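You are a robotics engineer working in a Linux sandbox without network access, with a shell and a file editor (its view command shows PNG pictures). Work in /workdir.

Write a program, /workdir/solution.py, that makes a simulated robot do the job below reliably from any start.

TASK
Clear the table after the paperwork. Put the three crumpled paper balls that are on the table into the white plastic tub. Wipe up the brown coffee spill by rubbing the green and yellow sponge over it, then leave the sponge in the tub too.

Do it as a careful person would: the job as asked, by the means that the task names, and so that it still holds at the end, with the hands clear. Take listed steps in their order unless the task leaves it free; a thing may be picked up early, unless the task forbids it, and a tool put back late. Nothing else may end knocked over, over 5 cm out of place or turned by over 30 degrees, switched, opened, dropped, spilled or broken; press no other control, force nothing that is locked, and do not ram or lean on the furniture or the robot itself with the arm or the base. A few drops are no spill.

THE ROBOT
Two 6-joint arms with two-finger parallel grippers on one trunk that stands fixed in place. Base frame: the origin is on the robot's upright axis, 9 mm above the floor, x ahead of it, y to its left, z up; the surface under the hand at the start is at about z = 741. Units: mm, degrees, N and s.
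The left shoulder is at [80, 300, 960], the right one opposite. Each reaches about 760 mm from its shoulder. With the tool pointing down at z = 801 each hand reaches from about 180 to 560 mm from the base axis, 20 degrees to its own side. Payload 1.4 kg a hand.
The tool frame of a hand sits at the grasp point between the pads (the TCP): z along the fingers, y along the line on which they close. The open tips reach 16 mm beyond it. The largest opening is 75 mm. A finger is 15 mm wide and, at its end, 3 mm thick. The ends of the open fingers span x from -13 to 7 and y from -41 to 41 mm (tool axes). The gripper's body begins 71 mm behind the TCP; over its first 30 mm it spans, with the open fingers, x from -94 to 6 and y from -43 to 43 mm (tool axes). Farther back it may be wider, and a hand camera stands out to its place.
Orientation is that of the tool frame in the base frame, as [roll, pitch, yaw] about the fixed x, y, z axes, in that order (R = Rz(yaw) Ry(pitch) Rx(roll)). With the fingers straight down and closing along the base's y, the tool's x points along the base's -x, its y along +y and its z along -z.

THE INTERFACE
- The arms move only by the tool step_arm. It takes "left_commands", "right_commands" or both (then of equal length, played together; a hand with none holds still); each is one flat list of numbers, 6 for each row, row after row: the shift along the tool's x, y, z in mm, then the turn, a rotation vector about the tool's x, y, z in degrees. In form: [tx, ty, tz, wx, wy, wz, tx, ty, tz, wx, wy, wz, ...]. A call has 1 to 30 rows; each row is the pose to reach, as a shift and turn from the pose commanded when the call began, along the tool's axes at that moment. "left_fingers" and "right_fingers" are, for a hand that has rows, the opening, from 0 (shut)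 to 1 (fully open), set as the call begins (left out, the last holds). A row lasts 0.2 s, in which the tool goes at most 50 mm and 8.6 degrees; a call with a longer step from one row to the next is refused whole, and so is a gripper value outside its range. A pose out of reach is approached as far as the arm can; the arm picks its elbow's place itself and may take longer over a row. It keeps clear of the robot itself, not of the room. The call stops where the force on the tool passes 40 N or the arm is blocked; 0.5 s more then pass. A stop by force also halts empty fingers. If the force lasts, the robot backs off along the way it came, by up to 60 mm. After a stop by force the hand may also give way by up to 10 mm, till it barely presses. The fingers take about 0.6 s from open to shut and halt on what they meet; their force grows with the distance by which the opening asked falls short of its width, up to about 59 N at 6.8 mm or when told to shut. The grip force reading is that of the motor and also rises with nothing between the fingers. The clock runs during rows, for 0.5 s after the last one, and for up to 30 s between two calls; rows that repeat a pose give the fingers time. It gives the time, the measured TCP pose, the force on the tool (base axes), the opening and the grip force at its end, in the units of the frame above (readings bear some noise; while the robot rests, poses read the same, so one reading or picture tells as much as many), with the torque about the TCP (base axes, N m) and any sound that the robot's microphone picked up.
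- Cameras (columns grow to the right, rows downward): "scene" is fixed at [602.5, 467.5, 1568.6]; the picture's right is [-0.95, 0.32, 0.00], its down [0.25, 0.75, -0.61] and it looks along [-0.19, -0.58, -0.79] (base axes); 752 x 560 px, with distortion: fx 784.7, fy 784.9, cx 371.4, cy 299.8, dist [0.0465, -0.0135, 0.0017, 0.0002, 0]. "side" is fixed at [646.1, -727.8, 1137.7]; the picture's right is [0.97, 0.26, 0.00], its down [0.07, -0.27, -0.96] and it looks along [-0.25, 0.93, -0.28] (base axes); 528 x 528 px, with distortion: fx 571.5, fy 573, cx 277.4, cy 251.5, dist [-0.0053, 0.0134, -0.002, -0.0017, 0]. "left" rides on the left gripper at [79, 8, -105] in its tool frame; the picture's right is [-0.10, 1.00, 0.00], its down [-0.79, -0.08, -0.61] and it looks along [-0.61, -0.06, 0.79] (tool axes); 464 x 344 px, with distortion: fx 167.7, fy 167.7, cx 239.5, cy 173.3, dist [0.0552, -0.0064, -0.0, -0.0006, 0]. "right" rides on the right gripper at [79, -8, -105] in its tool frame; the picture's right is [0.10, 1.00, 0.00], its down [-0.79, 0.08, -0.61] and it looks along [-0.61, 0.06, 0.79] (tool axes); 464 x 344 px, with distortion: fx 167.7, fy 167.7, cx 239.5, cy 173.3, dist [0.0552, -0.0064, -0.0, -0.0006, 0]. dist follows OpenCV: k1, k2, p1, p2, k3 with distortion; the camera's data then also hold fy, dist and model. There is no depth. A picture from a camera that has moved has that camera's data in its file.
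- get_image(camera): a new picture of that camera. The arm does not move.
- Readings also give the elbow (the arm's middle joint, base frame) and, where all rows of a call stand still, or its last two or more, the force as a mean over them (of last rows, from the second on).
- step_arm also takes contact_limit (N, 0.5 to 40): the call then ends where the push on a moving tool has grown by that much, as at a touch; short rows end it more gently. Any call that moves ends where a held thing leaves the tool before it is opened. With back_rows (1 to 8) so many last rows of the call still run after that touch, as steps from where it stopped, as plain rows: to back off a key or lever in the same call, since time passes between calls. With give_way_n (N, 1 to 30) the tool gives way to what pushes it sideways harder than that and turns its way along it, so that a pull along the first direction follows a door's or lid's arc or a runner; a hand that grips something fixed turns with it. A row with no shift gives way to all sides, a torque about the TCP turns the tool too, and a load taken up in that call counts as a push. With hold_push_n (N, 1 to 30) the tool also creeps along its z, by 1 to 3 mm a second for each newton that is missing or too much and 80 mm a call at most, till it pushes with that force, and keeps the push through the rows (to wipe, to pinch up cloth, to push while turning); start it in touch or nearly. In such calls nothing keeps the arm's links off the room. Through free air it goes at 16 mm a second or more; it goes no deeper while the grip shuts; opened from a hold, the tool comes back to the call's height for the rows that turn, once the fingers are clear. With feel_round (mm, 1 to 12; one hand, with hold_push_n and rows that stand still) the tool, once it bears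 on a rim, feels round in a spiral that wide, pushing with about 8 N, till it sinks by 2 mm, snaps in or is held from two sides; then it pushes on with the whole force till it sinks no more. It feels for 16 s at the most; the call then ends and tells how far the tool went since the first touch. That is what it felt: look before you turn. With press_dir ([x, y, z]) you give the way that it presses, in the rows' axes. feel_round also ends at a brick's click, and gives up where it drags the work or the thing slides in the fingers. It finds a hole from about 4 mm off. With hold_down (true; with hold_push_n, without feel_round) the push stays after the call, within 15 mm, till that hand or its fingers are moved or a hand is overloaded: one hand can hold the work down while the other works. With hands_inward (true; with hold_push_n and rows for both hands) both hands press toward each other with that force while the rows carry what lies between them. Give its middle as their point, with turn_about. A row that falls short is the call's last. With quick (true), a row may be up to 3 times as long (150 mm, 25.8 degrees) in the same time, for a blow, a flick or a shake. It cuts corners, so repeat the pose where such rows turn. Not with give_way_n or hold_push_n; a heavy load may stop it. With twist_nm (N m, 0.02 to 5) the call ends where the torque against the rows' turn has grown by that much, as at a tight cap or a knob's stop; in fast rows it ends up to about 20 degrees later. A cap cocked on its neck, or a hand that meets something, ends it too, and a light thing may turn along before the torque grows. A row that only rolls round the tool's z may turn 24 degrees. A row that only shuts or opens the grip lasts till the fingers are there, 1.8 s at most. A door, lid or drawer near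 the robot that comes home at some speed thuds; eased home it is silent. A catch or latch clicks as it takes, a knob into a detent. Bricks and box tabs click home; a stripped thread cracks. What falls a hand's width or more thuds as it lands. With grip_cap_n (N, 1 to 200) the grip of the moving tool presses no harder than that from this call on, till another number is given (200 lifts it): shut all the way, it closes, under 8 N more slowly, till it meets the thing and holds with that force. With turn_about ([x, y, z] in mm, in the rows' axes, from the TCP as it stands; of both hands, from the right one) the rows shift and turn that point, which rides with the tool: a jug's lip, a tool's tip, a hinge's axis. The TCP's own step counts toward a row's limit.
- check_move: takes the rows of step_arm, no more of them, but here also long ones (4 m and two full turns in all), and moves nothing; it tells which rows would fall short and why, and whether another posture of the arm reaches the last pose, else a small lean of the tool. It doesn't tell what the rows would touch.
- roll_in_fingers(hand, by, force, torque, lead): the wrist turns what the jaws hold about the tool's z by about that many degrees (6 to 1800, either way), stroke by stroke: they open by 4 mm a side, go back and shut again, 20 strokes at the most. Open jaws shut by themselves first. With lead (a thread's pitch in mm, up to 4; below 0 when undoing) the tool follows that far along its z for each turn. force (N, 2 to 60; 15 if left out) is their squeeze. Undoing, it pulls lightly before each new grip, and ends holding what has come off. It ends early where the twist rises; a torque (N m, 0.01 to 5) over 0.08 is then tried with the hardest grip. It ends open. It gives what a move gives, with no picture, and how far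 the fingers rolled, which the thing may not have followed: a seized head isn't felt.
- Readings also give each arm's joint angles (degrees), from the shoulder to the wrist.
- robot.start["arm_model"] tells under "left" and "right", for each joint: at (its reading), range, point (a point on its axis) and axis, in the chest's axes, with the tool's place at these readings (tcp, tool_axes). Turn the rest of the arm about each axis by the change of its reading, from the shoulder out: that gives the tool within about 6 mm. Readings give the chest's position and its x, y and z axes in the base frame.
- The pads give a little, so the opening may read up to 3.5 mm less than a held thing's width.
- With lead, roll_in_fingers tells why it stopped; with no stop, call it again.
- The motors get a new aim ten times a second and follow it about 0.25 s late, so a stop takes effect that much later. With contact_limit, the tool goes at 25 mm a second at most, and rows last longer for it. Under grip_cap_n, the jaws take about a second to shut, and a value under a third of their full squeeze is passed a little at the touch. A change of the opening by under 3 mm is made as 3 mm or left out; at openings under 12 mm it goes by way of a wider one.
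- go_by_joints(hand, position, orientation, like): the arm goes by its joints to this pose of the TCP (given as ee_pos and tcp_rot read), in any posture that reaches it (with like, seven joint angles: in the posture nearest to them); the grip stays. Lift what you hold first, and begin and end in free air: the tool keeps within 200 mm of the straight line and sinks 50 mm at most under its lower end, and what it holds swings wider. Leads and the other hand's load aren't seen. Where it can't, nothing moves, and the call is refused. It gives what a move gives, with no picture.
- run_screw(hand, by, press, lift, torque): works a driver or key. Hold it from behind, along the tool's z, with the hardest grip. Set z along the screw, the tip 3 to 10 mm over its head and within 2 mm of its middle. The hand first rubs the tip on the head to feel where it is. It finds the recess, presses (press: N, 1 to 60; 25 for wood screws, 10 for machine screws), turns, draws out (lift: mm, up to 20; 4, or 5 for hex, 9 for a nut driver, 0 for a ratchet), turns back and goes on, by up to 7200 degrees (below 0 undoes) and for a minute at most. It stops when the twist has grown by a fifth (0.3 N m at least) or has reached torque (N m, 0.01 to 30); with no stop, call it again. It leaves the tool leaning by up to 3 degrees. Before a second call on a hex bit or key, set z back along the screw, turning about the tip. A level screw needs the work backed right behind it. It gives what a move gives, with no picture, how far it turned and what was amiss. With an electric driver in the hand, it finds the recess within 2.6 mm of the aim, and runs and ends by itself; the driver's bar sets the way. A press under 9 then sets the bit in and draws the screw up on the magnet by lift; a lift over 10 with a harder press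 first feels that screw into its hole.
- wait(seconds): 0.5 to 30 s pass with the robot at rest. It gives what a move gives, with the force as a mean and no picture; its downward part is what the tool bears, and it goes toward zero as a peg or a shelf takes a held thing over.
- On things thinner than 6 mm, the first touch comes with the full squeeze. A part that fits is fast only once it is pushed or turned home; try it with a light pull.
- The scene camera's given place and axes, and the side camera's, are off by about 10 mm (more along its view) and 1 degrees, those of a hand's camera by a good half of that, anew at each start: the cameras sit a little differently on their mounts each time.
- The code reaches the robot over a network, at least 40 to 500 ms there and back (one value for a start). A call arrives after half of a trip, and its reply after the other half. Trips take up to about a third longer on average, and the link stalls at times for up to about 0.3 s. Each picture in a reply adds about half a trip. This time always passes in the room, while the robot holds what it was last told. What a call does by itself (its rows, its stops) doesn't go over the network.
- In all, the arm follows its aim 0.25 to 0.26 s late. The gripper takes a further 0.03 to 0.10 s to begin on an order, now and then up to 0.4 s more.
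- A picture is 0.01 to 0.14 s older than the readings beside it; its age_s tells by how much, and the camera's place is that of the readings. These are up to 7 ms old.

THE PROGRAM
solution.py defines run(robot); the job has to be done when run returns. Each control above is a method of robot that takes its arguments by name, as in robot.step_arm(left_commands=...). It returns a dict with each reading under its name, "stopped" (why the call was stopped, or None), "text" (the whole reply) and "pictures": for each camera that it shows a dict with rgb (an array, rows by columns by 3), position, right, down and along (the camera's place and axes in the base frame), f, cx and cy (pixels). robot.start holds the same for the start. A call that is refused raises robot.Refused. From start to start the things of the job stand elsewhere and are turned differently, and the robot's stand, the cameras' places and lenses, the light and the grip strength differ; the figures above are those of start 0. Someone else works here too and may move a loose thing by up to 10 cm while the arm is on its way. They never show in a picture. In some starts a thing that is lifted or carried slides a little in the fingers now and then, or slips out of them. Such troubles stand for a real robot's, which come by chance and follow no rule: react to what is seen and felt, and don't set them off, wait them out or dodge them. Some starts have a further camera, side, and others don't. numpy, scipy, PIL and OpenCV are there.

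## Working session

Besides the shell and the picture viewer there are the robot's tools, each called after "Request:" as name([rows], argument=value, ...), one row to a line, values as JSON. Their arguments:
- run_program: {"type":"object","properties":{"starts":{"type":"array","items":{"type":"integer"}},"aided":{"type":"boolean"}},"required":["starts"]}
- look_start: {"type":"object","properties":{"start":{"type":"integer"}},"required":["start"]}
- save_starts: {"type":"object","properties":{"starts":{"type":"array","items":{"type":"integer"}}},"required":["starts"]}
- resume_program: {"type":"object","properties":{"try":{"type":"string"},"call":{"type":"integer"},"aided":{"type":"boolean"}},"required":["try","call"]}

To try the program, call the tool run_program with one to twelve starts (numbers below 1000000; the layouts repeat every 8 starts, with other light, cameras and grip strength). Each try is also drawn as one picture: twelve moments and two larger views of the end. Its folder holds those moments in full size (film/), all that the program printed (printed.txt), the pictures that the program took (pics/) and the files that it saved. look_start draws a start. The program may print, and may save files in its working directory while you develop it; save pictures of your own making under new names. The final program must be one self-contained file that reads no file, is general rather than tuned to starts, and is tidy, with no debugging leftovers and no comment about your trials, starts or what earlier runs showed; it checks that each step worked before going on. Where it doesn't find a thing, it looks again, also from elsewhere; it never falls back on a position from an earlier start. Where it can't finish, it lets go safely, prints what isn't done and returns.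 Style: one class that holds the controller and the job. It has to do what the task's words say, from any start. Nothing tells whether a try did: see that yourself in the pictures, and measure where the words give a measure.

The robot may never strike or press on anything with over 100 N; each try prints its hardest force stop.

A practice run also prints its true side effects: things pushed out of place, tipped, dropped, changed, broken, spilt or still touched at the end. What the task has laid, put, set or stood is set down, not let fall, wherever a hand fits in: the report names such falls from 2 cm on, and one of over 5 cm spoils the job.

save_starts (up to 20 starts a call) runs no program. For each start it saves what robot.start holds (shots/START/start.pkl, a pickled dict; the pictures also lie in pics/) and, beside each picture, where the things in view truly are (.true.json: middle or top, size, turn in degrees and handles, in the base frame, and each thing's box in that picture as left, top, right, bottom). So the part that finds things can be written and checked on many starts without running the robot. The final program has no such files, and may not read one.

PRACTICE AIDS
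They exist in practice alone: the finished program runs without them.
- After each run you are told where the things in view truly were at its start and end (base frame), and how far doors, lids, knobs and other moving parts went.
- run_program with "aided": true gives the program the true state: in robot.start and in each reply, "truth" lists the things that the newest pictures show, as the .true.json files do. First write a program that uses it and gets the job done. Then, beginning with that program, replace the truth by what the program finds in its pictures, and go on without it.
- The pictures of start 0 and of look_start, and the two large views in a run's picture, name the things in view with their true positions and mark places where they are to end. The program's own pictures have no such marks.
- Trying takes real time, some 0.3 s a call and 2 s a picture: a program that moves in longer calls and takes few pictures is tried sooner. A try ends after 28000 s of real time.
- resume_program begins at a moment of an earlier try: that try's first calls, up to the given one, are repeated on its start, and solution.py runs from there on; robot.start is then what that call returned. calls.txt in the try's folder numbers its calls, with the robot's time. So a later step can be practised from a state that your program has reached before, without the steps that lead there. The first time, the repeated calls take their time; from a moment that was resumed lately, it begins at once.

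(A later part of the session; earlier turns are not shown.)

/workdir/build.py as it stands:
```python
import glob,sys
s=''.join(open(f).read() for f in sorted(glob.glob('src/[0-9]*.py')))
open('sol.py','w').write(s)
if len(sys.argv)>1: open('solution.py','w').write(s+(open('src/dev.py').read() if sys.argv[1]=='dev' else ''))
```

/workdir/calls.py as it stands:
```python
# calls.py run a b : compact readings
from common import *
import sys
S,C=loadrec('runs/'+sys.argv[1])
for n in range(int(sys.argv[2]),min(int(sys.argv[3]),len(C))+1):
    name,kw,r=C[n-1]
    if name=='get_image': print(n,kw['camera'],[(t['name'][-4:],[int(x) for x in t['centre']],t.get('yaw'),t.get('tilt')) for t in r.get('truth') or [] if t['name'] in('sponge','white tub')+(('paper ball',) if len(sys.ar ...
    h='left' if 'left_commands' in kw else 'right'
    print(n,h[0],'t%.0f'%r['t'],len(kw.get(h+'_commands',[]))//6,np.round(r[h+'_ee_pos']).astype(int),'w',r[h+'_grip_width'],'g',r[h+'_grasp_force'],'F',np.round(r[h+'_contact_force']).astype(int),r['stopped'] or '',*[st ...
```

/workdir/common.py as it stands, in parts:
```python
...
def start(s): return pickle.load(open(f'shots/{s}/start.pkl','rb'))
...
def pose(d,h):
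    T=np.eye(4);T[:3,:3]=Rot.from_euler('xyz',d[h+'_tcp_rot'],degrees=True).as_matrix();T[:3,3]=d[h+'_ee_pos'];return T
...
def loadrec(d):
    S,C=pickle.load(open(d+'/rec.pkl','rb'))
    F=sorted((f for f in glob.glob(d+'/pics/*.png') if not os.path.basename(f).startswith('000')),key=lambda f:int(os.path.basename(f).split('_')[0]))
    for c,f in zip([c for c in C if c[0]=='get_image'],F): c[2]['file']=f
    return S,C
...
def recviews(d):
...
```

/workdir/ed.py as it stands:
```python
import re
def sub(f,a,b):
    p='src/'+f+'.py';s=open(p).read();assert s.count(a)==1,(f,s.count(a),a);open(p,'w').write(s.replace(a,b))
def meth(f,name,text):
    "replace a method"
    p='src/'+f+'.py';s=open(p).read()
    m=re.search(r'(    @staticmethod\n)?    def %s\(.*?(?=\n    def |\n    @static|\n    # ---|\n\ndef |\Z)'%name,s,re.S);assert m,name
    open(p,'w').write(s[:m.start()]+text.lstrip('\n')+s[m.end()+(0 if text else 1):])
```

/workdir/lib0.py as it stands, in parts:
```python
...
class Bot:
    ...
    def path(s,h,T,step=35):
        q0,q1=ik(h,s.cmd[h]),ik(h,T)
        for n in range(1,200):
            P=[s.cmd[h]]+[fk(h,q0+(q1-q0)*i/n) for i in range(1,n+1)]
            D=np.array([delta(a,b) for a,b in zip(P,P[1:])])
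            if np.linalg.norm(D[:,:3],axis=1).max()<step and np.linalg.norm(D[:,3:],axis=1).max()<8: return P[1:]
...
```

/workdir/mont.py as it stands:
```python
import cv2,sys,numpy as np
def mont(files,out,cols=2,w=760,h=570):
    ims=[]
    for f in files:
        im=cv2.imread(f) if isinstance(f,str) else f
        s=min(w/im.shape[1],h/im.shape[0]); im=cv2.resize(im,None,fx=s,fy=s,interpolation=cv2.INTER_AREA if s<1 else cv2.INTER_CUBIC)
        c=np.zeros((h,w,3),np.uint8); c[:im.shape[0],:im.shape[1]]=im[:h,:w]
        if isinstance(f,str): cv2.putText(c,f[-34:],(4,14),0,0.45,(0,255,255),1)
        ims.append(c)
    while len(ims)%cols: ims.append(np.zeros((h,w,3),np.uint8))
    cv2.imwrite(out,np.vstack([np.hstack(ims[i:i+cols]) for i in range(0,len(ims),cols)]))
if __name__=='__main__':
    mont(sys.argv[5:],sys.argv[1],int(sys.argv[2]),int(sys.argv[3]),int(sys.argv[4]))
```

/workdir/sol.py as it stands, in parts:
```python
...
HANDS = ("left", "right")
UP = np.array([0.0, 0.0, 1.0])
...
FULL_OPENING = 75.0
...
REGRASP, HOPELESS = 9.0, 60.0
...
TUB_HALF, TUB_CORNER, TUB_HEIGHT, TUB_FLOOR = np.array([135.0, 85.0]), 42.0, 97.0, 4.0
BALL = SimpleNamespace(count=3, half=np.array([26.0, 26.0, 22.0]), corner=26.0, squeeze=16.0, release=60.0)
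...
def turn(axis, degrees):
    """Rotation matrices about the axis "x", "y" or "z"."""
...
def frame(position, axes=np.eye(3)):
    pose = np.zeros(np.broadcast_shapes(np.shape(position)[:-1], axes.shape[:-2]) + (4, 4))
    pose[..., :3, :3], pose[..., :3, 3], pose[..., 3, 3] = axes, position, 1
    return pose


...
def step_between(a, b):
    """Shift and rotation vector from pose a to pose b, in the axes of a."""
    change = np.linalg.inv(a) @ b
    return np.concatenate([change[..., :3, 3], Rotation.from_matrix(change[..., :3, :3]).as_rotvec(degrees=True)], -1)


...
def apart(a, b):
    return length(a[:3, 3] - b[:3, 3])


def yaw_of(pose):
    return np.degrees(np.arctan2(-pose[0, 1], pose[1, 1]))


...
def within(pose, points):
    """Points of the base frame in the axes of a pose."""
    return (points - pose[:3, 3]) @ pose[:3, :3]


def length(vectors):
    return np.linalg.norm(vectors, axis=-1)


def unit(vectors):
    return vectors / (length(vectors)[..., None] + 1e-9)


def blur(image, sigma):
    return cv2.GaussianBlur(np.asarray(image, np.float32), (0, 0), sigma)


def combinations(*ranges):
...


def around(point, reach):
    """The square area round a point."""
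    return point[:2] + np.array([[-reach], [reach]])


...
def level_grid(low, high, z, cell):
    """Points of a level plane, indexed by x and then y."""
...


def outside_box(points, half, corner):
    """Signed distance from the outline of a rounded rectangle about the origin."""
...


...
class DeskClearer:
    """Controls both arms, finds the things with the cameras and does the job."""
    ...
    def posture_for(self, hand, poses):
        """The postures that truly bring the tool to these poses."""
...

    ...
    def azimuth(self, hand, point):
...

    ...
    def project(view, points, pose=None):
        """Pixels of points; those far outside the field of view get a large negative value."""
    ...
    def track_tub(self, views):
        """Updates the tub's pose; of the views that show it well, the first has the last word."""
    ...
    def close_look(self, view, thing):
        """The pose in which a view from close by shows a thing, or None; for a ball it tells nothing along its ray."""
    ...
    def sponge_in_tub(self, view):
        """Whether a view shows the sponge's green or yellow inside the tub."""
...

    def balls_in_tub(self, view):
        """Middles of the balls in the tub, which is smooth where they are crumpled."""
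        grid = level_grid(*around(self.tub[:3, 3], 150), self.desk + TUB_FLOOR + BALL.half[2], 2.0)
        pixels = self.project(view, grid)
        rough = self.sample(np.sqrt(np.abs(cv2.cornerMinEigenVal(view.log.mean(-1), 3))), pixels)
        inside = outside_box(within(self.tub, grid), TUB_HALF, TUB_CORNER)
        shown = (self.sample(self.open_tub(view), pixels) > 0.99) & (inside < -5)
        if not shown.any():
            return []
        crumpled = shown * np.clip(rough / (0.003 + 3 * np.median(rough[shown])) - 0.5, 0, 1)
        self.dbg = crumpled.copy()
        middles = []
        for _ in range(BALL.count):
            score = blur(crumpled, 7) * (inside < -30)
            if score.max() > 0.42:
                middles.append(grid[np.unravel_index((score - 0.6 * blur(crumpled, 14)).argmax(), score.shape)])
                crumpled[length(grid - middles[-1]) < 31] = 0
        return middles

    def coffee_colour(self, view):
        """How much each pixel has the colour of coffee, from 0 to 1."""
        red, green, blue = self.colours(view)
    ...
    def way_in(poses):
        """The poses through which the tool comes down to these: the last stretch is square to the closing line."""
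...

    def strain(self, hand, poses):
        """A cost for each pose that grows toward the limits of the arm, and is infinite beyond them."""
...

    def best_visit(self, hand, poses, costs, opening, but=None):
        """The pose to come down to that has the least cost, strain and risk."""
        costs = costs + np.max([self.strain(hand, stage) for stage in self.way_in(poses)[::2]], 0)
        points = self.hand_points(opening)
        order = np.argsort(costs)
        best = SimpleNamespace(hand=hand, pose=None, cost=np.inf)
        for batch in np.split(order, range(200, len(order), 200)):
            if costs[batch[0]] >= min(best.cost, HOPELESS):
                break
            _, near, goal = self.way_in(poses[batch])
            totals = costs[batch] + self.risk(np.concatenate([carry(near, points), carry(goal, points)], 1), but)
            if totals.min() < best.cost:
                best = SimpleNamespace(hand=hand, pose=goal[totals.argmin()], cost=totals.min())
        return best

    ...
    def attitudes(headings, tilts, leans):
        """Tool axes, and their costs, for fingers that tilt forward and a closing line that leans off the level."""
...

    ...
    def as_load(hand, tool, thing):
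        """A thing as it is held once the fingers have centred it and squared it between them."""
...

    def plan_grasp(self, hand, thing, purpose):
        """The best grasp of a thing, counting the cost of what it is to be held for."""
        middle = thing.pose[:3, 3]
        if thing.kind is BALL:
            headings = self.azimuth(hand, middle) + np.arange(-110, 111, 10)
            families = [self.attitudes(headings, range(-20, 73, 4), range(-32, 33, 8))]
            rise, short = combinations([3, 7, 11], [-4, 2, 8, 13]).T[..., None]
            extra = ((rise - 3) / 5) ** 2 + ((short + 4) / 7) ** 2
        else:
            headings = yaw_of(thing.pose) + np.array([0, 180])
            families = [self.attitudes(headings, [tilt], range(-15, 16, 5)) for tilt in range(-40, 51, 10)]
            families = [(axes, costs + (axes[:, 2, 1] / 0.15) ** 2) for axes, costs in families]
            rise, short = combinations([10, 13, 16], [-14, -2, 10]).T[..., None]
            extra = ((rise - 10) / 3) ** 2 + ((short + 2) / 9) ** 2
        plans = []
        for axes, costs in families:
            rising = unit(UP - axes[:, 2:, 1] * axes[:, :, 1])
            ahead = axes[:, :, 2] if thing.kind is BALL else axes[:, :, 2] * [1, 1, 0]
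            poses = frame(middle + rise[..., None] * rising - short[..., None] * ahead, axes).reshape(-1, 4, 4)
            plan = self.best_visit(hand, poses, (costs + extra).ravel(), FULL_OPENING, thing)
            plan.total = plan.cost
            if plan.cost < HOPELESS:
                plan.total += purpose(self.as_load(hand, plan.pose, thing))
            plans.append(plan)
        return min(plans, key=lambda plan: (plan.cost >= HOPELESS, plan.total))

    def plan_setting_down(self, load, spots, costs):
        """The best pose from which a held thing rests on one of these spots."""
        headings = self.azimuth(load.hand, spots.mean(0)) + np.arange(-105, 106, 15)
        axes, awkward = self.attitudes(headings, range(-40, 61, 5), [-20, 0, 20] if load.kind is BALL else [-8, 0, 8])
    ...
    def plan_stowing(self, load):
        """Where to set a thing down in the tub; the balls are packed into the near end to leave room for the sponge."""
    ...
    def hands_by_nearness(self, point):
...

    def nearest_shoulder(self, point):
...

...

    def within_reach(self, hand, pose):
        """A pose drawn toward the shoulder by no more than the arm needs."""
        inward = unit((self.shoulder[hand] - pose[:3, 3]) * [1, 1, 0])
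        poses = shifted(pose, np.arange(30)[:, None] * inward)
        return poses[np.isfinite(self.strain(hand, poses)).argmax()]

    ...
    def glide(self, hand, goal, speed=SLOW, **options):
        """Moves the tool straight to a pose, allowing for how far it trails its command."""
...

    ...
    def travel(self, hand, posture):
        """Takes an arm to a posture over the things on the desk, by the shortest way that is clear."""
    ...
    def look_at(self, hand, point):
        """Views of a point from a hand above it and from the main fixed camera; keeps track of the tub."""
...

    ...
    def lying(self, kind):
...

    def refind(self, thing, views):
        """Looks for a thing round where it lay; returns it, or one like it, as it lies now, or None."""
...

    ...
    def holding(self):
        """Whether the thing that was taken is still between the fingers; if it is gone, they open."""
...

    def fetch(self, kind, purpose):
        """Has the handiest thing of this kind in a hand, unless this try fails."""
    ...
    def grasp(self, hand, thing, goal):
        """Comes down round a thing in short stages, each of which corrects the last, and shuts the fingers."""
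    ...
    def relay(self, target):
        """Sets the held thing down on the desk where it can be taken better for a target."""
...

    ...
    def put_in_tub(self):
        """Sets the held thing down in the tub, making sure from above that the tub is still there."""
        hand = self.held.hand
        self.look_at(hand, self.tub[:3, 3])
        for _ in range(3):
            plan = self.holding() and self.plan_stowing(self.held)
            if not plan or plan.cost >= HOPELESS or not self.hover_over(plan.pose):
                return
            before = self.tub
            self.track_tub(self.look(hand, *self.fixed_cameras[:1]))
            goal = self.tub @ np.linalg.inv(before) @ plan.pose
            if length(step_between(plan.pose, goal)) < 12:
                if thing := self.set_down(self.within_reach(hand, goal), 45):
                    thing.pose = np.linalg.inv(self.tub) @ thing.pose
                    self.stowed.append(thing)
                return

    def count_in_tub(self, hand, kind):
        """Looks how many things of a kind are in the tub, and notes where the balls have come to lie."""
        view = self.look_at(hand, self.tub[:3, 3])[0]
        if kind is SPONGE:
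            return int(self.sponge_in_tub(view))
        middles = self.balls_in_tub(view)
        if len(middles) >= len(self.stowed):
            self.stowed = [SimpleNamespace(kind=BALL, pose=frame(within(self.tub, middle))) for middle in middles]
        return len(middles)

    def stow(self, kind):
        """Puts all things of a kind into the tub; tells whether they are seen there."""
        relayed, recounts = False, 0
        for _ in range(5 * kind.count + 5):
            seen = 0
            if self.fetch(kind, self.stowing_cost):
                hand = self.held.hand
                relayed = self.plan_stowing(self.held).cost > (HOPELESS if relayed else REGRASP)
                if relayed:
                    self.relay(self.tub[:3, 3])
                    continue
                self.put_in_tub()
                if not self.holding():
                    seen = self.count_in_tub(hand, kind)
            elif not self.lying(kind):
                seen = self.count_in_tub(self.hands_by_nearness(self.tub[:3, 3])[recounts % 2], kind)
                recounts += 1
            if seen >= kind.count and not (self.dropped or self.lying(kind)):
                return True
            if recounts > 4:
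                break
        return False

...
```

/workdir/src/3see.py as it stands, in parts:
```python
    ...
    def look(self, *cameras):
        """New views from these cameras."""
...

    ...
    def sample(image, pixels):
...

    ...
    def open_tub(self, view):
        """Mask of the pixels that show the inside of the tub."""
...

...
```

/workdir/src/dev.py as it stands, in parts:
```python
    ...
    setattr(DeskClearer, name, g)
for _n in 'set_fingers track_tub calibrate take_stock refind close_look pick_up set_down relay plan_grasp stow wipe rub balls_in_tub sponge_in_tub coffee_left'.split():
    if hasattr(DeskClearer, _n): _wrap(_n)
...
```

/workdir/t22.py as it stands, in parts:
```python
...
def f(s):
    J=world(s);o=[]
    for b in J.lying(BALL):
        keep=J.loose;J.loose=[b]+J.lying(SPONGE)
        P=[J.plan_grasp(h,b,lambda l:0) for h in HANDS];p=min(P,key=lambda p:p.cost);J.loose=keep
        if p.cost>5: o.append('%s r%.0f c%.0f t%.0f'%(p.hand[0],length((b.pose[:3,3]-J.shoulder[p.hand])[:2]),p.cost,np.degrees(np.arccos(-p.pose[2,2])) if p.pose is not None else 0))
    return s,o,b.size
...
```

Request:
run_program(starts=[34,8,40,27], aided=true)

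```text
start 34: the program ran to its end; ended at 700 s after 304 calls; force stops 0; side effects: none; picture: runs/009_start34/film.png
truly, at the start (base frame, mm): paper ball middle [689.0, -131.0, 772.0], turned 120.0 degrees; white tub middle [513.0, 129.0, 802.0], turned -174.0 degrees; paper ball middle [728.0, 94.0, 773.0], turned -92.0 degrees; paper ball middle [734.0, 16.0, 772.0], turned -98.0 degrees; sponge middle [448.0, -162.0, 768.0]; loose job slip middle [594.0, 499.0, 753.0], its own corners [[554.0, 549.0, 752.0], [560.0, 444.0, 752.0], [634.0, 449.0, 752.0], [627.0, 554.0, 752.0]], 100% lying open; third printed page middle [490.0, -601.0, 752.0], its own corners [[581.0, -414.0, 752.0], [366.0, -434.0, 752.0], [399.0, -788.0, 756.0], [614.0, -768.0, 754.0]], 100% lying open; second printed page middle [493.0, -602.0, 753.0], its own corners [[586.0, -416.0, 753.0], [370.0, -434.0, 753.0], [400.0, -788.0, 756.0], [615.0, -771.0, 754.0]], 100% lying open; first printed page middle [492.0, -604.0, 753.0], its own corners [[584.0, -417.0, 753.0], [369.0, -436.0, 753.0], [400.0, -790.0, 757.0], [615.0, -772.0, 755.0]], 100% lying open; eraser middle [713.0, 215.0, 758.0], turned -154.0 degrees; stapler arm middle [770.0, -270.0, 792.0], turned to -0.0 degrees (shut 0.0, open 5.0); rubber stamp middle [566.0, 627.0, 791.0], turned -94.0 degrees; staple carrier middle [770.0, -271.0, 780.0], turned to -0.0 degrees (shut 0.0, open 10.0); staple magazine middle [769.0, -254.0, 776.0], slid to 0.0 (shut 0.0, open 60.0); stapler middle [770.0, -271.0, 760.0], turned -175.0 degrees; slip pad middle [696.0, 540.0, 756.0], turned -79.0 degrees
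truly, at the end (base frame, mm): paper ball middle [395.0, 135.0, 775.0], turned 118.0 degrees; white tub middle [472.0, 149.0, 802.0], turned -169.0 degrees; paper ball middle [804.0, 82.0, 772.0], turned -91.0 degrees; paper ball middle [778.0, 26.0, 772.0], turned 171.0 degrees; sponge middle [465.0, 135.0, 771.0]
truly, parts that move: stapler arm turns from 0 (shut) to 5 (open) degrees: -0 at the start, -0 to -0 on the way, -0 at the end; staple carrier turns from 0 (shut) to 10 (open) degrees: -0 at the start, -0 to -0 on the way, -0 at the end; staple magazine slides from 0 (shut) to 60 (open) mm: 0 at the start, 0 to 0 on the way, 0 at the end; punch lever turns from 0 (shut) to 17 (open) degrees: -0 at the start, -0 to -0 on the way, -0 at the end; ink pad lid turns from 0 (shut) to 178 (open) degrees: 178 at the start, 178 to 178 on the way, 178 at the end; punch pins slides from 0 (shut) to 9 (open) mm: -0 at the start, -0 to -0 on the way, -0 at the end
Not done: the three paper balls in the tub
calls 304 cpu 55

start 8: the program ran to its end; ended at 587 s after 268 calls; force stops 0; side effects: none; picture: runs/009_start8/film.png
truly, at the start (base frame, mm): paper ball middle [610.0, -200.0, 769.0], turned -171.0 degrees; white tub middle [460.0, 64.0, 798.0], turned -176.0 degrees; paper ball middle [565.0, -95.0, 769.0], turned -83.0 degrees; paper ball middle [715.0, 25.0, 768.0], turned -58.0 degrees; sponge middle [425.0, -96.0, 765.0]; loose job slip middle [552.0, 431.0, 749.0], its own corners [[514.0, 482.0, 749.0], [517.0, 377.0, 749.0], [591.0, 380.0, 749.0], [587.0, 485.0, 749.0]], 100% lying open; rubber stamp middle [528.0, 560.0, 787.0], turned -96.0 degrees; stapler arm middle [704.0, -343.0, 788.0], turned to -0.0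 degrees (shut 0.0, open 5.0); staple magazine middle [703.0, -327.0, 772.0], slid to 0.0 (shut 0.0, open 60.0); staple carrier middle [704.0, -344.0, 776.0], turned to -0.0 degrees (shut 0.0, open 10.0); slip pad middle [655.0, 468.0, 752.0], turned -81.0 degrees; eraser middle [662.0, 143.0, 754.0], turned -156.0 degrees; stapler middle [704.0, -344.0, 756.0], turned -177.0 degrees; third printed page middle [414.0, -665.0, 749.0], its own corners [[511.0, -481.0, 749.0], [295.0, -494.0, 749.0], [317.0, -849.0, 752.0], [532.0, -836.0, 750.0]], 100% lying open; second printed page middle [416.0, -667.0, 749.0], its own corners [[515.0, -483.0, 749.0], [299.0, -494.0, 749.0], [317.0, -850.0, 752.0], [533.0, -839.0, 751.0]], 100% lying open; first printed page middle [415.0, -668.0, 749.0], its own corners [[513.0, -484.0, 749.0], [298.0, -496.0, 749.0], [317.0, -851.0, 753.0], [533.0, -840.0, 751.0]], 100% lying open
truly, at the end (base frame, mm): paper ball middle [459.0, 23.0, 772.0], turned -67.0 degrees; white tub middle [460.0, 62.0, 799.0], turned -176.0 degrees; paper ball middle [370.0, 67.0, 771.0], turned -81.0 degrees; paper ball middle [411.0, 37.0, 771.0], turned -135.0 degrees; sponge middle [514.0, 78.0, 768.0]
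truly, parts that move: stapler arm turns from 0 (shut) to 5 (open) degrees: -0 at the start, -0 to -0 on the way, -0 at the end; staple magazine slides from 0 (shut) to 60 (open) mm: 0 at the start, 0 to 0 on the way, 0 at the end; staple carrier turns from 0 (shut) to 10 (open) degrees: -0 at the start, -0 to -0 on the way, -0 at the end; punch lever turns from 0 (shut) to 17 (open) degrees: -0 at the start, -0 to -0 on the way, -0 at the end; punch pins slides from 0 (shut) to 9 (open) mm: -0 at the start, -0 to -0 on the way, -0 at the end; ink pad lid turns from 0 (shut) to 178 (open) degrees: 178 at the start, 178 to 178 on the way, 178 at the end
Not done: the three paper balls in the tub
calls 268 cpu 42

start 40: the program ran to its end; ended at 323 s after 162 calls; force stops 0; side effects: none; picture: runs/009_start40/film.png
truly, at the start (base frame, mm): paper ball middle [610.0, -200.0, 768.0], turned -171.0 degrees; white tub middle [460.0, 64.0, 798.0], turned -176.0 degrees; paper ball middle [565.0, -95.0, 768.0], turned -83.0 degrees; paper ball middle [715.0, 25.0, 767.0], turned -58.0 degrees; sponge middle [425.0, -96.0, 764.0]; loose job slip middle [552.0, 431.0, 748.0], its own corners [[514.0, 482.0, 748.0], [517.0, 377.0, 748.0], [591.0, 380.0, 748.0], [587.0, 485.0, 748.0]], 100% lying open; rubber stamp middle [528.0, 560.0, 787.0], turned -96.0 degrees; stapler arm middle [704.0, -343.0, 787.0], turned to -0.0 degrees (shut 0.0, open 5.0); staple magazine middle [703.0, -327.0, 772.0], slid to 0.0 (shut 0.0, open 60.0); staple carrier middle [704.0, -344.0, 775.0], turned to -0.0 degrees (shut 0.0, open 10.0); slip pad middle [655.0, 468.0, 752.0], turned -81.0 degrees; eraser middle [662.0, 143.0, 753.0], turned -156.0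 degrees; stapler middle [704.0, -344.0, 756.0], turned -177.0 degrees; third printed page middle [414.0, -665.0, 748.0], its own corners [[511.0, -481.0, 748.0], [295.0, -494.0, 748.0], [317.0, -849.0, 751.0], [532.0, -836.0, 749.0]], 100% lying open; second printed page middle [416.0, -667.0, 748.0], its own corners [[515.0, -483.0, 748.0], [299.0, -494.0, 748.0], [317.0, -850.0, 752.0], [533.0, -839.0, 750.0]], 100% lying open; first printed page middle [415.0, -668.0, 748.0], its own corners [[513.0, -484.0, 748.0], [298.0, -496.0, 748.0], [317.0, -851.0, 752.0], [533.0, -840.0, 750.0]], 100% lying open
truly, at the end (base frame, mm): paper ball middle [394.0, 24.0, 771.0], turned -84.0 degrees; white tub middle [460.0, 64.0, 798.0], turned -176.0 degrees; paper ball middle [371.0, 69.0, 771.0], turned -80.0 degrees; paper ball middle [437.0, 49.0, 775.0], turned -31.0 degrees; sponge middle [512.0, 54.0, 767.0]
truly, parts that move: stapler arm turns from 0 (shut) to 5 (open) degrees: -0 at the start, -0 to -0 on the way, -0 at the end; staple magazine slides from 0 (shut) to 60 (open) mm: 0 at the start, 0 to 0 on the way, 0 at the end; staple carrier turns from 0 (shut) to 10 (open) degrees: -0 at the start, -0 to -0 on the way, -0 at the end; punch lever turns from 0 (shut) to 17 (open) degrees: -0 at the start, -0 to -0 on the way, -0 at the end; punch pins slides from 0 (shut) to 9 (open) mm: -0 at the start, -0 to -0 on the way, -0 at the end
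The desk is cleared.
calls 162 cpu 27

start 27: the program ran to its end; ended at 594 s after 250 calls; force stops 0; side effects: none; picture: runs/009_start27/film.png
truly, at the start (base frame, mm): paper ball middle [722.0, -96.0, 774.0], turned -117.0 degrees; white tub middle [395.0, 139.0, 803.0], turned -178.0 degrees; paper ball middle [503.0, -33.0, 774.0], turned -16.0 degrees; paper ball middle [738.0, 28.0, 773.0], turned 67.0 degrees; sponge middle [312.0, -31.0, 770.0]; stapler arm middle [626.0, -276.0, 793.0], turned to -0.0 degrees (shut 0.0, open 5.0); staple carrier middle [626.0, -277.0, 781.0], turned to -0.0 degrees (shut 0.0, open 10.0); staple magazine middle [626.0, -260.0, 777.0], slid to 0.0 (shut 0.0, open 60.0); eraser middle [601.0, 211.0, 759.0], turned -158.0 degrees; loose job slip middle [500.0, 503.0, 754.0], its own corners [[463.0, 555.0, 754.0], [463.0, 450.0, 754.0], [537.0, 450.0, 754.0], [537.0, 555.0, 754.0]], 100% lying open; stapler middle [626.0, -277.0, 761.0], turned -178.0 degrees; third printed page middle [326.0, -588.0, 754.0], its own corners [[429.0, -408.0, 754.0], [213.0, -413.0, 754.0], [223.0, -769.0, 757.0], [439.0, -763.0, 755.0]], 100% lying open; second printed page middle [328.0, -590.0, 754.0], its own corners [[433.0, -410.0, 754.0], [217.0, -414.0, 754.0], [223.0, -770.0, 757.0], [439.0, -766.0, 756.0]], 100% lying open; first printed page middle [327.0, -591.0, 754.0], its own corners [[431.0, -411.0, 754.0], [215.0, -416.0, 754.0], [223.0, -771.0, 758.0], [439.0, -767.0, 756.0]], 100% lying open; slip pad middle [604.0, 537.0, 757.0], turned -83.0 degrees; cardboard tray middle [610.0, -553.0, 778.0], turned -178.0 degrees
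truly, at the end (base frame, mm): paper ball middle [363.0, 98.0, 777.0], turned -37.0 degrees; white tub middle [390.0, 139.0, 803.0], turned -178.0 degrees; paper ball middle [301.0, 133.0, 777.0], turned -13.0 degrees; paper ball middle [780.0, 14.0, 773.0], turned 137.0 degrees; sponge middle [434.0, 132.0, 773.0]; third printed page middle [326.0, -588.0, 754.0], its own corners [[429.0, -408.0, 754.0], [213.0, -413.0, 754.0], [223.0, -769.0, 757.0], [439.0, -763.0, 755.0]], 100% lying open; first printed page middle [327.0, -591.0, 754.0], its own corners [[431.0, -411.0, 754.0], [215.0, -416.0, 754.0], [223.0, -771.0, 758.0], [439.0, -767.0, 756.0]], 100% lying open; second printed page middle [328.0, -590.0, 754.0], its own corners [[433.0, -410.0, 754.0], [217.0, -414.0, 754.0], [223.0, -770.0, 757.0], [439.0, -766.0, 756.0]], 100% lying open
truly, parts that move: stapler arm turns from 0 (shut) to 5 (open) degrees: -0 at the start, -0 to -0 on the way, -0 at the end; staple carrier turns from 0 (shut) to 10 (open) degrees: -0 at the start, -0 to -0 on the way, -0 at the end; staple magazine slides from 0 (shut) to 60 (open) mm: 0 at the start, 0 to 0 on the way, 0 at the end; punch lever turns from 0 (shut) to 17 (open) degrees: -0 at the start, -0 to -0 on the way, -0 at the end; punch pins slides from 0 (shut) to 9 (open) mm: -0 at the start, -0 to -0 on the way, -0 at the end
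Not done: the three paper balls in the tub
calls 250 cpu 35
```

```bash
cd /workdir && sed -i "s/^grep -v 'set_fingers .\* 75.0'/grep -v 'set_fingers .* 75.0\\\\|track_tub'/" lg && f(){ ./lg $1 130 | awk '/ plan /{p=$0;next} /close_look/{print p} {print}' | sed 's/close_look [a-z]* [BS]([^)]*)[^>]*>/close/; s/ F\[.*//'; }; f 009_start27 | sed -n '1,2p;10,30p'; echo; f 009_start34 | sed -n '1,2p;10,32p'; echo; f 009_start8 | grep 'balls_in' | head -5
```

```text
#34 calibrate -> {'left', 'scene', 'right', 'side'} (393 140 848|2 t0){'left': [-0.3, 4.6, -2.2, 0.7, -0.1, -3.1], 'right': [0.5, 
#34 take_stock -> None [B(494 -34 772) v17.1, B(722 33 772) v8.6, B(708 -92 772) v7.1, S(305 -28 766|30 t0) s0.9][ 436 -176 751]
#62 balls_in_tub left -> [[298 145 777]] 
#66 refind [right, scene] -> B(731 -83 773) v1.8 
#66 plan r(730 -83 777|-2 t56) c3.4 T3.3 
#69 close (733 -71 781) 
#74 fing right 0 16.0 w=36.8 f=13.4 tool (735 -69 797|-1 t57) trail [ -4 -1 -19]
#76 pick_up right B(708 -92 772) v7.1 -> True Brg[14 0 7]
#85 fing right 60.0 w=60.1 f=0.1 tool (355 127 788|81 t21) trail [-4 -1 -8]
#88 set_down (356 126 788|82 t20) 45 -> B(353 116 777|82 t0) 
#91 balls_in_tub right -> [[291 162 777], [363 126 777]] 
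#96 refind [left, scene] -> B(724 36 773) v3.2 
#96 plan l(722 40 784|8 t59) c8.0 T7.8 
#99 close (725 27 778) 
#104 fing left 0 16.0 w=0.0 f=0.0 tool (722 32 786|8 t60) trail [-2 -1 -4]
#107 pick_up left B(741 38 773) v3.5 -> False None
#110 refind [left, scene] -> B(752 32 773) v4.4 
#110 plan l(740 40 788|9 t62) c14.6 T14.4 
#113 close (753 28 776) 
#118 fing left 0 16.0 w=0.0 f=0.1 tool (739 31 788|8 t63) trail [-1 5 -5]
#121 pick_up left B(725 27 778) v3.2 -> False None
#124 refind [left, scene] -> B(766 29 773) v4.7 
#124 plan l(753 36 787|9 t68) c43.4 T43.2 

#34 calibrate -> {'right', 'scene', 'left', 'side'} (509 130 847|5 t0){'left': [-1.1, -1.8, -1.6, -2.2, 2.3, -1.2], 'right': [0.7,
#34 take_stock -> None [B(672 -125 772) v12.9, B(721 92 772) v8.4, B(720 12 772) v8.4, S(442 -157 765|24 t0) s0.9][ 570 -181 750]
#62 balls_in_tub right -> [[441 121 776], [447 165 776]] 
#65 refind [right, scene] -> B(726 12 772) v2.4 
#65 plan r(717 10 786|55 t59) c9.7 T13.5 
#68 close (733 14 783) 
 #73 STOP stopped in row 5 (right hand): the held thing left the tool; the commanded pose is now the measured one stopped in row 5
#73 fing right 0 16.0 w=24.1 f=0.1 tool (721 11 785|55 t59) trail [ 2 -2 4]
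#76 pick_up right B(716 3 772) v1.9 -> False None
#94 take_stock -> None [B(718 96 772) v6.1, B(736 38 772) v5.4, S(442 -153 765|23 t0) s0.9][ 570 -181 750]
#97 refind [right, scene] -> B(740 41 772) v1.7 
#97 plan r(726 37 787|57 t65) c38.7 T42.7 
#100 close (748 42 781) 
 #105 STOP stopped in row 8 (right hand): the held thing left the tool; the commanded pose is now the measured one stopped in row 
#105 fing right 0 16.0 w=23.4 f=0.6 tool (729 37 796|55 t67) trail [ -4 -4 -15]
#108 pick_up right B(736 38 772) v5.4 -> False None
#126 take_stock -> None [B(720 94 772) v6.8, B(748 50 772) v4.2, S(442 -152 765|23 t0) s0.9][ 570 -181 750]
#129 refind [left, scene] -> B(719 97 772) v3.1 
#129 plan l(711 94 787|-27 t56) c28.7 T30.9 
#132 close None 
#136 refind [left, scene] -> B(720 97 772) v3.2 
#136 plan l(711 94 787|-27 t56) c24.3 T26.6 
#139 close None 
#144 fing left 0 16.0 w=0.6 f=0.1 tool (711 98 779|-27 t56) trail [-1 -1 -3]
#147 pick_up left B(720 94 772) v6.8 -> False None

#62 balls_in_tub right -> [[380 70 774]] 
#90 balls_in_tub right -> [[362 86 774], [444 52 774]] 
#118 balls_in_tub right -> [[364 78 774], [428 42 774]] 
#139 balls_in_tub left -> [[427 28 774], [361 78 774]] 
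#159 balls_in_tub right -> [[371 85 774]] 
```

```bash
cd /workdir
cat > t26.py <<'E'
# every ball grasp: estimate minus truth (radial, lateral), true centre from the read TCP (radial, lateral, up), outcome
from common import *
from sol import *
import sys,re
np.set_printoptions(precision=0,suppress=True,linewidth=200)
for d in sorted(sum((glob.glob('runs/'+a+'*') for a in sys.argv[2:]),[])):
    S,C=loadrec(d);L=open(d+'/log.txt').read().split('\n');J=DeskClearer(SimpleNamespace(start=S))
    E=eval(re.search(r"\{'left': \[.*",[l for l in L if ' calibrate ' in l][0])[0])
    for l in L:
        if m:=re.search(r'refind .*scene.*-> B\((\S+) (\S+) (\d+)',l): est=np.array(m.groups(),float)
        if m:=re.match(r'#\d+-(\d+) set_fingers (\w+) 0 16',l):
            n,h=int(m[1]),m[2];T=pose(C[n-1][2],h)
            B=[np.array(t['centre']) for c in C[n-10:n] for t in c[2].get('truth') or [] if t['name']=='paper ball' and c[0]=='get_image']
            if not B: continue
            b=min(B,key=lambda b:length(b-T[:3,3]));R=turn('z',J.azimuth(h,b));r=length((b-J.shoulder[h])[:2])
            if r>float(sys.argv[1]): print(d[5:],n,h[0],'p%+.1f r%.0f t%.0f'%(E[h][3],r,np.degrees(np.arccos(-T[2,2]))),'est',(est-E[h][:3]-b)@R,'ball',(b-T[:3,3])@R,'w',C[n-1][2][h+'_grip_width'],C[n+1][2].get(h+'_grip_width'))
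E
python t26.py 0 007 008 009
```

```text
007_start2 46 l p-3.0 r584 t42 est [-9.  2. -1.] ball [ 7. -5.  4.] w 36.7 36.7
007_start2 70 l p-3.0 r551 t28 est [-3. -2. -1.] ball [12.  3.  4.] w 41.1 39.8
007_start2 94 l p-3.0 r523 t17 est [-2. -0. -2.] ball [ 3. -4. -1.] w 39.4 39.4
008_start0 45 r p+3.9 r545 t24 est [-5.  5.  1.] ball [ 5. -5. -3.] w 38.4 38.4
008_start0 70 r p+3.9 r731 t65 est [-7.  4.  2.] ball [ -1.  -7. -29.] w 40.1 40.0
008_start0 97 r p+3.9 r559 t28 est [-8.  1.  1.] ball [ 6. -2. -2.] w 36.4 36.4
008_start3 45 l p+1.7 r485 t14 est [-8. -3.  3.] ball [10.  5. -4.] w 34.8 34.5
008_start3 70 l p+1.7 r665 t50 est [-15.   4.   4.] ball [ 7. -1. -5.] w 39.8 39.8
008_start3 100 r p+6.5 r660 t60 est [-4. 12.  4.] ball [-27. -15. -15.] w 34.5 33.5
008_start4 45 r p-2.8 r354 t3 est [-1.  4.  1.] ball [7. 0. 2.] w 35.1 35.1
008_start4 70 r p-2.8 r396 t26 est [-10.   7.   1.] ball [10. -8. -4.] w 33.1 33.1
008_start4 95 r p-2.8 r640 t46 est [-9.  2.  2.] ball [14. -3. -0.] w 36.8 35.1
009_start27 45 l p+0.7 r554 t29 est [-1. -5.  1.] ball [ 0.  6. -1.] w 35.9 35.9
009_start27 74 r p+5.8 r693 t63 est [14. 16. -1.] ball [-22. -28. -24.] w 36.8 36.1
009_start27 104 l p+0.7 r730 t60 est [-14.  -2.   2.] ball [ 14.   6. -15.] w 0.0 74.7
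009_start27 118 l p+0.7 r755 t63 est [-11.  -5.   2.] ball [ 22.  11. -18.] w 0.0 74.8
009_start27 132 l p+0.7 r771 t71 est [-13.  -5.   2.] ball [ 21.   4. -31.] w 0.0 75.0
009_start34 45 r p+2.9 r651 t52 est [-7.  8. -1.] ball [-1. -9. -3.] w 39.3 39.3
009_start34 73 r p+2.9 r744 t62 est [-10.  -0.  -1.] ball [ 15.  -1. -12.] w 24.1 0.0
009_start34 105 r p+2.9 r766 t70 est [-7.  2. -1.] ball [ 19.  -3. -24.] w 23.4 0.0
009_start34 144 l p-2.2 r699 t54 est [-8.  3.  1.] ball [17. -1. -8.] w 0.6 75.0
009_start34 158 l p-2.2 r716 t56 est [-2. 10.  1.] ball [13.  5. -6.] w 0.4 75.0
009_start34 172 l p-2.2 r735 t61 est [-8.  7.  1.] ball [ 22. -13. -16.] w 0.2 74.9
009_start34 186 l p-2.2 r741 t60 est [-9.  6.  1.] ball [ 24.   4. -10.] w 0.2 75.0
009_start34 200 l p-2.2 r748 t60 est [-9.  6.  1.] ball [ 23.   0. -12.] w 0.9 74.7
009_start34 214 l p-2.2 r756 t66 est [-7.  1.  2.] ball [ 18.  -3. -16.] w 0.0 74.5
009_start40 45 r p+3.6 r545 t28 est [-3.  6.  1.] ball [ 0. -7. -2.] w 38.4 38.4
009_start40 73 r p+3.6 r559 t28 est [-7.  3.  1.] ball [ 3. -1. -2.] w 36.5 36.5
009_start40 101 r p+3.6 r731 t66 est [-1.  4.  2.] ball [  4. -17. -27.] w 39.1 39.0
009_start8 45 r p+3.5 r545 t28 est [-4.  6.  1.] ball [ 1. -5. -4.] w 39.7 39.7
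009_start8 73 r p+3.5 r559 t28 est [-8.  2. -0.] ball [ 3. -3. -2.] w 36.5 36.5
009_start8 101 r p+3.5 r731 t63 est [-5.  3.  1.] ball [ 14.  -8. -17.] w 36.7 36.2
```

```bash
cd /workdir && cat > t27.py <<'E'
# balls_in_tub against truth
from common import *
from sol import *
from mont import mont
import re,sys
if not os.path.exists('v/tubviews.pkl') or len(sys.argv)>1:
    D=[]
    for d in sorted(glob.glob('runs/0*')):
        if not os.path.exists(d+'/rec.pkl'): continue
        J,V,V0=recviews(d);N=[int(m) for m in re.findall(r'-(\d+) balls_in_tub',open(d+'/log.txt').read())][:5]
        for n in N:
            v=[v for v in V if v.n<=n and v.name in HANDS][-1];t=[t for t in v.truth or [] if t['name']=='white tub']
            if not t: continue
            T=J.tub=frame(np.r_[t[0]['centre'][:2],J.tub[2,3]],turn('z',t[0]['yaw']));J.track_tub([v])
            ins=lambda k:[within(T,np.array(t['centre'])) for t in v.truth if t['name']==k and outside_box(within(T,np.array(t['centre'])),TUB_HALF,40)<-15]
            if not ins('sponge'): D.append((d[5:],v,J.tub,J.desk,dict(J.white),ins('paper ball')))
    pickle.dump(D,open('v/tubviews.pkl','wb'))
J=DeskClearer(SimpleNamespace(start=start(0)));I=[];ok=0
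for d,v,J.tub,J.desk,J.white,B in pickle.load(open('v/tubviews.pkl','rb')):
    M=J.balls_in_tub(v)
    if len(M)==len(B) and all(min(length(within(J.tub,m)-b) for m in M)<22 for b in B): ok+=1;continue
    g=level_grid(*around(J.tub[:3,3],150),J.desk+26,2.);u=J.project(v,g).astype(np.float32)
    im=cv2.remap(v.picture['rgb'][...,::-1].copy(),u[...,0],u[...,1],1)
    for m in M: cv2.drawMarker(im,tuple(((m-g[0,0])[1::-1]/2).astype(int)),(0,0,255),0,6)
    I+=[im,cv2.cvtColor((np.clip(J.dbg,0,1)*255).astype(np.uint8),8)];print(d,v.n,len(B),len(M),end='; ')
print('ok',ok)
if I: mont(I[:18],'v/a.png',6,200,200)
E
python t27.py 1
```

```text
008_start0 113 3 3; 008_start3 118 3 3; 009_start34 61 1 2; 009_start40 117 3 3; 009_start8 117 3 2; 009_start8 138 3 2; 009_start8 158 3 1; ok 13
```

View /workdir/v/a.png

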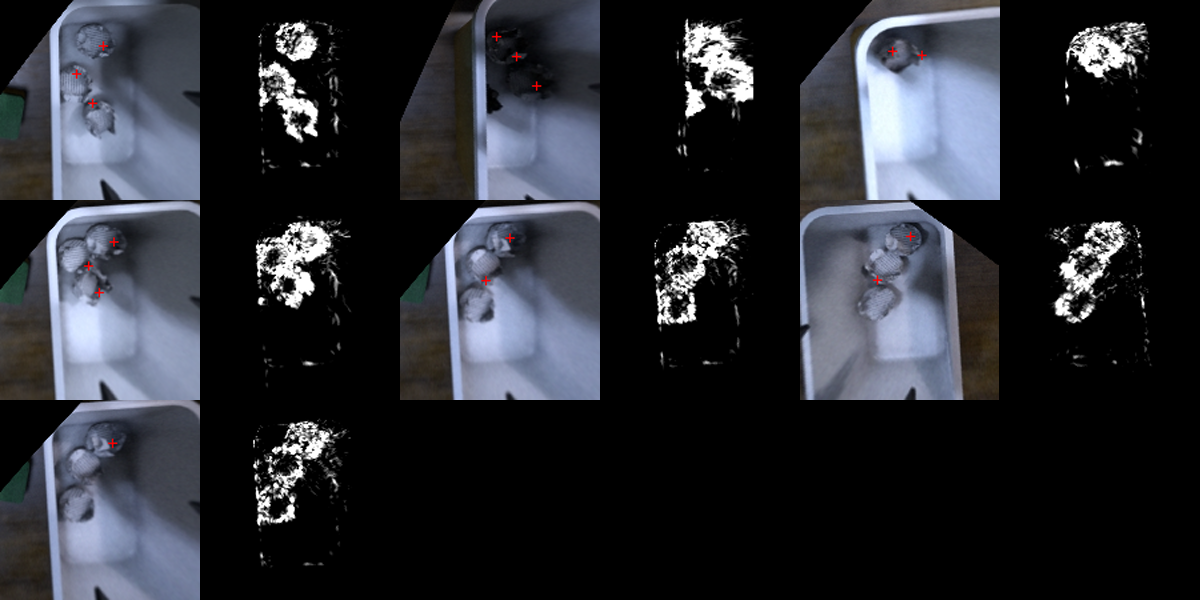

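```bash
cd /workdir && cat > e4.py <<'E'
from ed import *
meth('4find','balls_in_tub','''
    def balls_in_tub(self, view):
        """Middles of the balls in the tub, which is smooth where they are crumpled."""
        grid = level_grid(*around(self.tub[:3, 3], 150), self.desk + TUB_FLOOR + BALL.half[2], 2.0)
        pixels = self.project(view, grid)
        shade = np.sqrt(view.picture["rgb"].mean(-1) + 6)
        rough = self.sample(blur(np.abs(blur(shade, 0.7) - blur(shade, 1.5)), 1.0), pixels)
        shown = self.sample(cv2.erode(self.open_tub(view), None, iterations=3), pixels) > 0.99
        shown &= outside_box(within(self.tub, grid), TUB_HALF, TUB_CORNER) < -10
        if not shown.any():
            return []
        crumpled = blur(shown & (rough > 0.015 + 2 * np.percentile(rough[shown], 30)), 3) > 0.5
        self.dbg = crumpled * 1.0
        spots = grid[crumpled].astype(np.float32)
        area = 4 * unit(view.pose[:3, 3] - spots)[:, 2].sum()
        self.area = area
        count = min(int(area / 1900 + 0.5), BALL.count)
        if not count:
            return []
        return list(cv2.kmeans(spots, count, None, (cv2.TERM_CRITERIA_MAX_ITER, 20, 0), 5, cv2.KMEANS_PP_CENTERS)[2])
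''')
meth('5plan','plan_grasp','''
    def plan_grasp(self, hand, thing, purpose):
        """The best grasp of a thing, counting the cost of what it is to be held for.

        Tilted fingers reach past the middle of a ball, which would else be squeezed away from them.
        """
        middle = thing.pose[:3, 3]
        if thing.kind is BALL:
            headings = self.azimuth(hand, middle) + np.arange(-110, 111, 10)
            families = [self.attitudes(headings, np.r_[-20:50:5, 50:71:2], range(-32, 33, 8))]
            rise, beyond = combinations([3, 8, 13, 18, 23], [12, 8, 4, 0]).T[..., None]
            extra = ((rise - 3) / 7) ** 2 + ((beyond - 12) / 3) ** 2
        else:
            headings = yaw_of(thing.pose) + np.array([0, 180])
            families = [self.attitudes(headings, [tilt], range(-15, 16, 5)) for tilt in range(-40, 51, 10)]
            families = [(axes, costs + (axes[:, 2, 1] / 0.15) ** 2) for axes, costs in families]
            rise, beyond = combinations([10, 13, 16], [14, 2, -10]).T[..., None]
            extra = ((rise - 10) / 3) ** 2 + ((beyond - 2) / 9) ** 2
        plans = []
        for axes, costs in families:
            rising = unit(UP - axes[:, 2:, 1] * axes[:, :, 1])
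            places = middle + rise[..., None] * rising + beyond[..., None] * axes[:, :, 2] * [1, 1, 0]
            plan = self.best_visit(hand, frame(places, axes), costs + extra, FULL_OPENING, thing)
            plan.total = plan.cost
            if plan.cost < HOPELESS:
                plan.total += purpose(self.as_load(hand, plan.pose, thing))
            plans.append(plan)
        return min(plans, key=lambda plan: (plan.cost >= HOPELESS, plan.total))
''')
sub('5plan','''        costs = costs + np.max([''','''        poses = poses.reshape(-1, 4, 4)
        costs = costs.ravel() + np.max([''')
sub('5plan','''axes).reshape(-1, 4, 4)
        return self.best_visit(load.hand, poses, (costs[:, None] + awkward + crowding).ravel(), load''','''axes)
        return self.best_visit(load.hand, poses, costs[:, None] + awkward + crowding, load''')
meth('5plan','within_reach','')
sub('7job','self.within_reach(hand, goal), 45','goal, 45')
meth('7job','pick_up','''
    def approach(self, hand, thing, purpose):
        """Brings the open hand to just above a thing; returns the pose in which to grasp it, or None."""
        plan = self.plan_grasp(hand, thing, purpose)
        if plan.cost >= HOPELESS:
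            return None
        hover, near, goal = self.way_in(plan.pose)
        return goal if self.travel(hand, self.posture_for(hand, hover)) and self.glide(hand, near) else None

    def pick_up(self, hand, thing, purpose):
        """Takes a thing from the desk, looking from above and then from close by; tells whether it is held."""
        expected = thing.pose
        for second_try in (False, True):
            thing = self.refind(thing, self.look_at(hand, expected[:3, 3]))
            if not thing or apart(thing.pose, expected) > 45 or (goal := self.approach(hand, thing, purpose)) is None:
                break
            seen = self.close_look(*self.look(hand), thing)
            if seen is not None and length(step_between(thing.pose, seen)) < (30 if second_try else 18):
                goal, thing.pose = seen @ np.linalg.inv(thing.pose) @ goal, seen
            elif not second_try:
                self.rise(hand)
                continue
            if np.isinf(self.strain(hand, goal)):
                self.rise(hand)
                goal = self.approach(hand, thing, purpose)
            if goal is not None:
                self.grasp(hand, thing, goal)
            break
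        self.rise(hand)
        return self.holding()
''')
sub('7job','if len(middles) >= len(self.stowed):','if len(middles) > len(self.stowed) and not self.lying(BALL):')
meth('7job','count_in_tub','''
    def count_in_tub(self, kind):
        """Looks from straight above how many things of a kind are in the tub."""
        middle = self.tub[:3, 3]
        outward = unit(middle - self.nearest_shoulder(middle))
        view = self.look_at(self.hands_by_nearness(middle)[0], middle + 80 * outward)[0]
        return len(self.balls_in_tub(view)) if kind is BALL else int(self.sponge_in_tub(view))
''')
meth('7job','stow','''
    def stow(self, kind):
        """Puts all things of a kind into the tub; tells whether they are there and none is left on the desk."""
        relayed, recounts = False, 0
        for _ in range(5 * kind.count + 5):
            if self.fetch(kind, self.stowing_cost):
                relayed = self.plan_stowing(self.held).cost > (HOPELESS if relayed else REGRASP)
                if relayed:
                    self.relay(self.tub[:3, 3])
                else:
                    self.put_in_tub()
            if not (self.holding() or self.dropped or self.lying(kind)):
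                set_down = sum(thing.kind is kind for thing in self.stowed)
                if self.count_in_tub(kind) >= kind.count or (recounts and set_down >= kind.count):
                    return True
                recounts += 1
                if recounts > 3:
                    break
        return False
''')
sub('dev',"balls_in_tub sponge_in_tub","balls_in_tub count_in_tub")
E
python e4.py; python build.py dev; sed -i 's/    M=J.balls_in_tub(v)/    M=J.balls_in_tub(v);print("%d:%.0f"%(len(B),J.area\/max(len(B),1)),end=" ")/' t27.py; python t27.py; time python t22.py
```

```text
1:4950 008_start0 59 1 3; 2:3568 008_start0 86 2 3; 3:2945 1:3338 008_start3 59 1 2; 2:2600 008_start3 84 2 3; 3:2425 008_start3 118 3 3; 1:6421 008_start4 59 1 3; 2:4282 008_start4 84 2 3; 3:3355 008_start4 109 3 3; 1:2849 2:2986 009_start27 90 2 3; 1:4716 009_start34 61 1 2; 1:4481 009_start40 61 1 2; 2:3715 009_start40 89 2 3; 3:2820 009_start40 117 3 3; 1:3788 009_start8 61 1 2; 2:2962 009_start8 89 2 3; 3:2864 3:3198 009_start8 138 3 3; 3:2723 ok 4
0 0:l r710 c19 t59; 8:l r710 c18 t59; 40:l r711 c19 t59; 48:l r710 c18 t59
1 
2 10:l r608 c9 t31; 26:l r608 c9 t31; 34:l r699 c26 t60,l r731 c21 t65
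3 27:r r693 c5 t57,l r730 c15 t63; 59:r r693 c5 t57,l r731 c15 t63
4 
5 
6 
7 7:l r706 c8 t59; 15:l r705 c8 t59; 23:l r705 c8 t59; 31:l r705 c8 t59; 39:l r706 c8 t61; 47:l r706 c8 t61; 55:l r705 c8 t59
{(55.0, 50.0, 46.0)}
real	0m42.388s
user	1m15.579s
sys	0m2.799s
```

View /workdir/v/a.png

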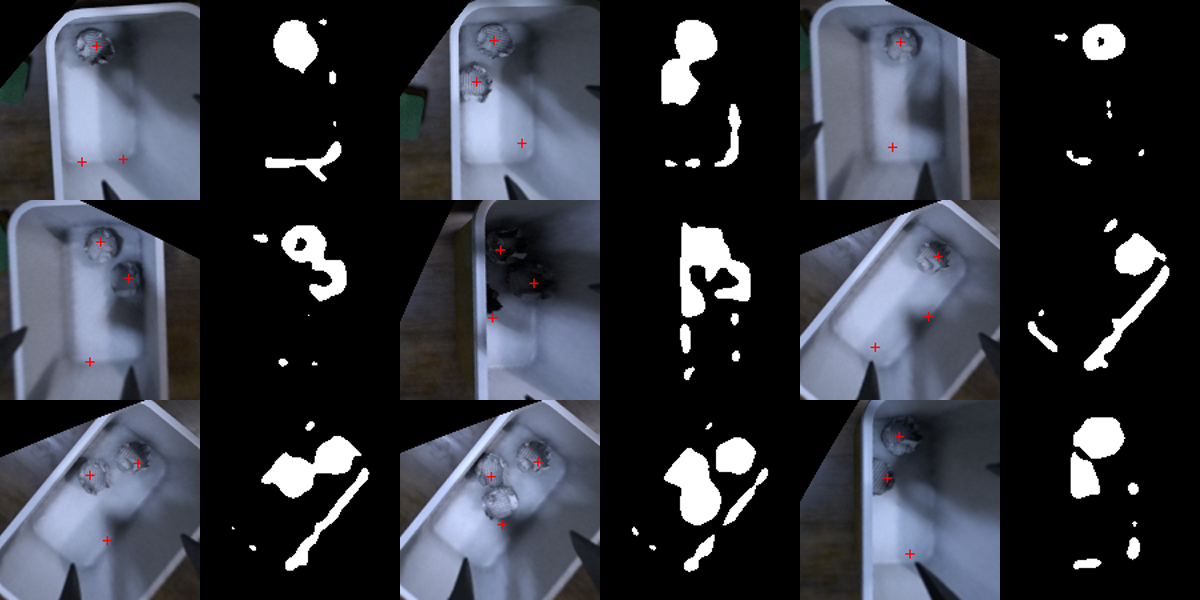

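```bash
cd /workdir && cat > e5.py <<'E'
from ed import *
sub('4find','''        self.dbg = crumpled * 1.0
''','''        crumpled = ndimage.binary_opening(ndimage.binary_fill_holes(crumpled), iterations=8)
        self.dbg = crumpled * 1.0
''')
sub('4find','area / 1900','area / 2600')
E
python e5.py; python build.py dev; python t27.py
```

```text
1:3209 2:2686 3:2485 1:2639 2:1411 008_start3 84 2 1; 3:1236 008_start3 118 3 1; 1:2446 2:2731 3:2504 1:2458 2:2189 1:3275 1:3103 2:2974 3:2572 1:2996 2:2689 3:2666 3:2833 3:2637 ok 18
```

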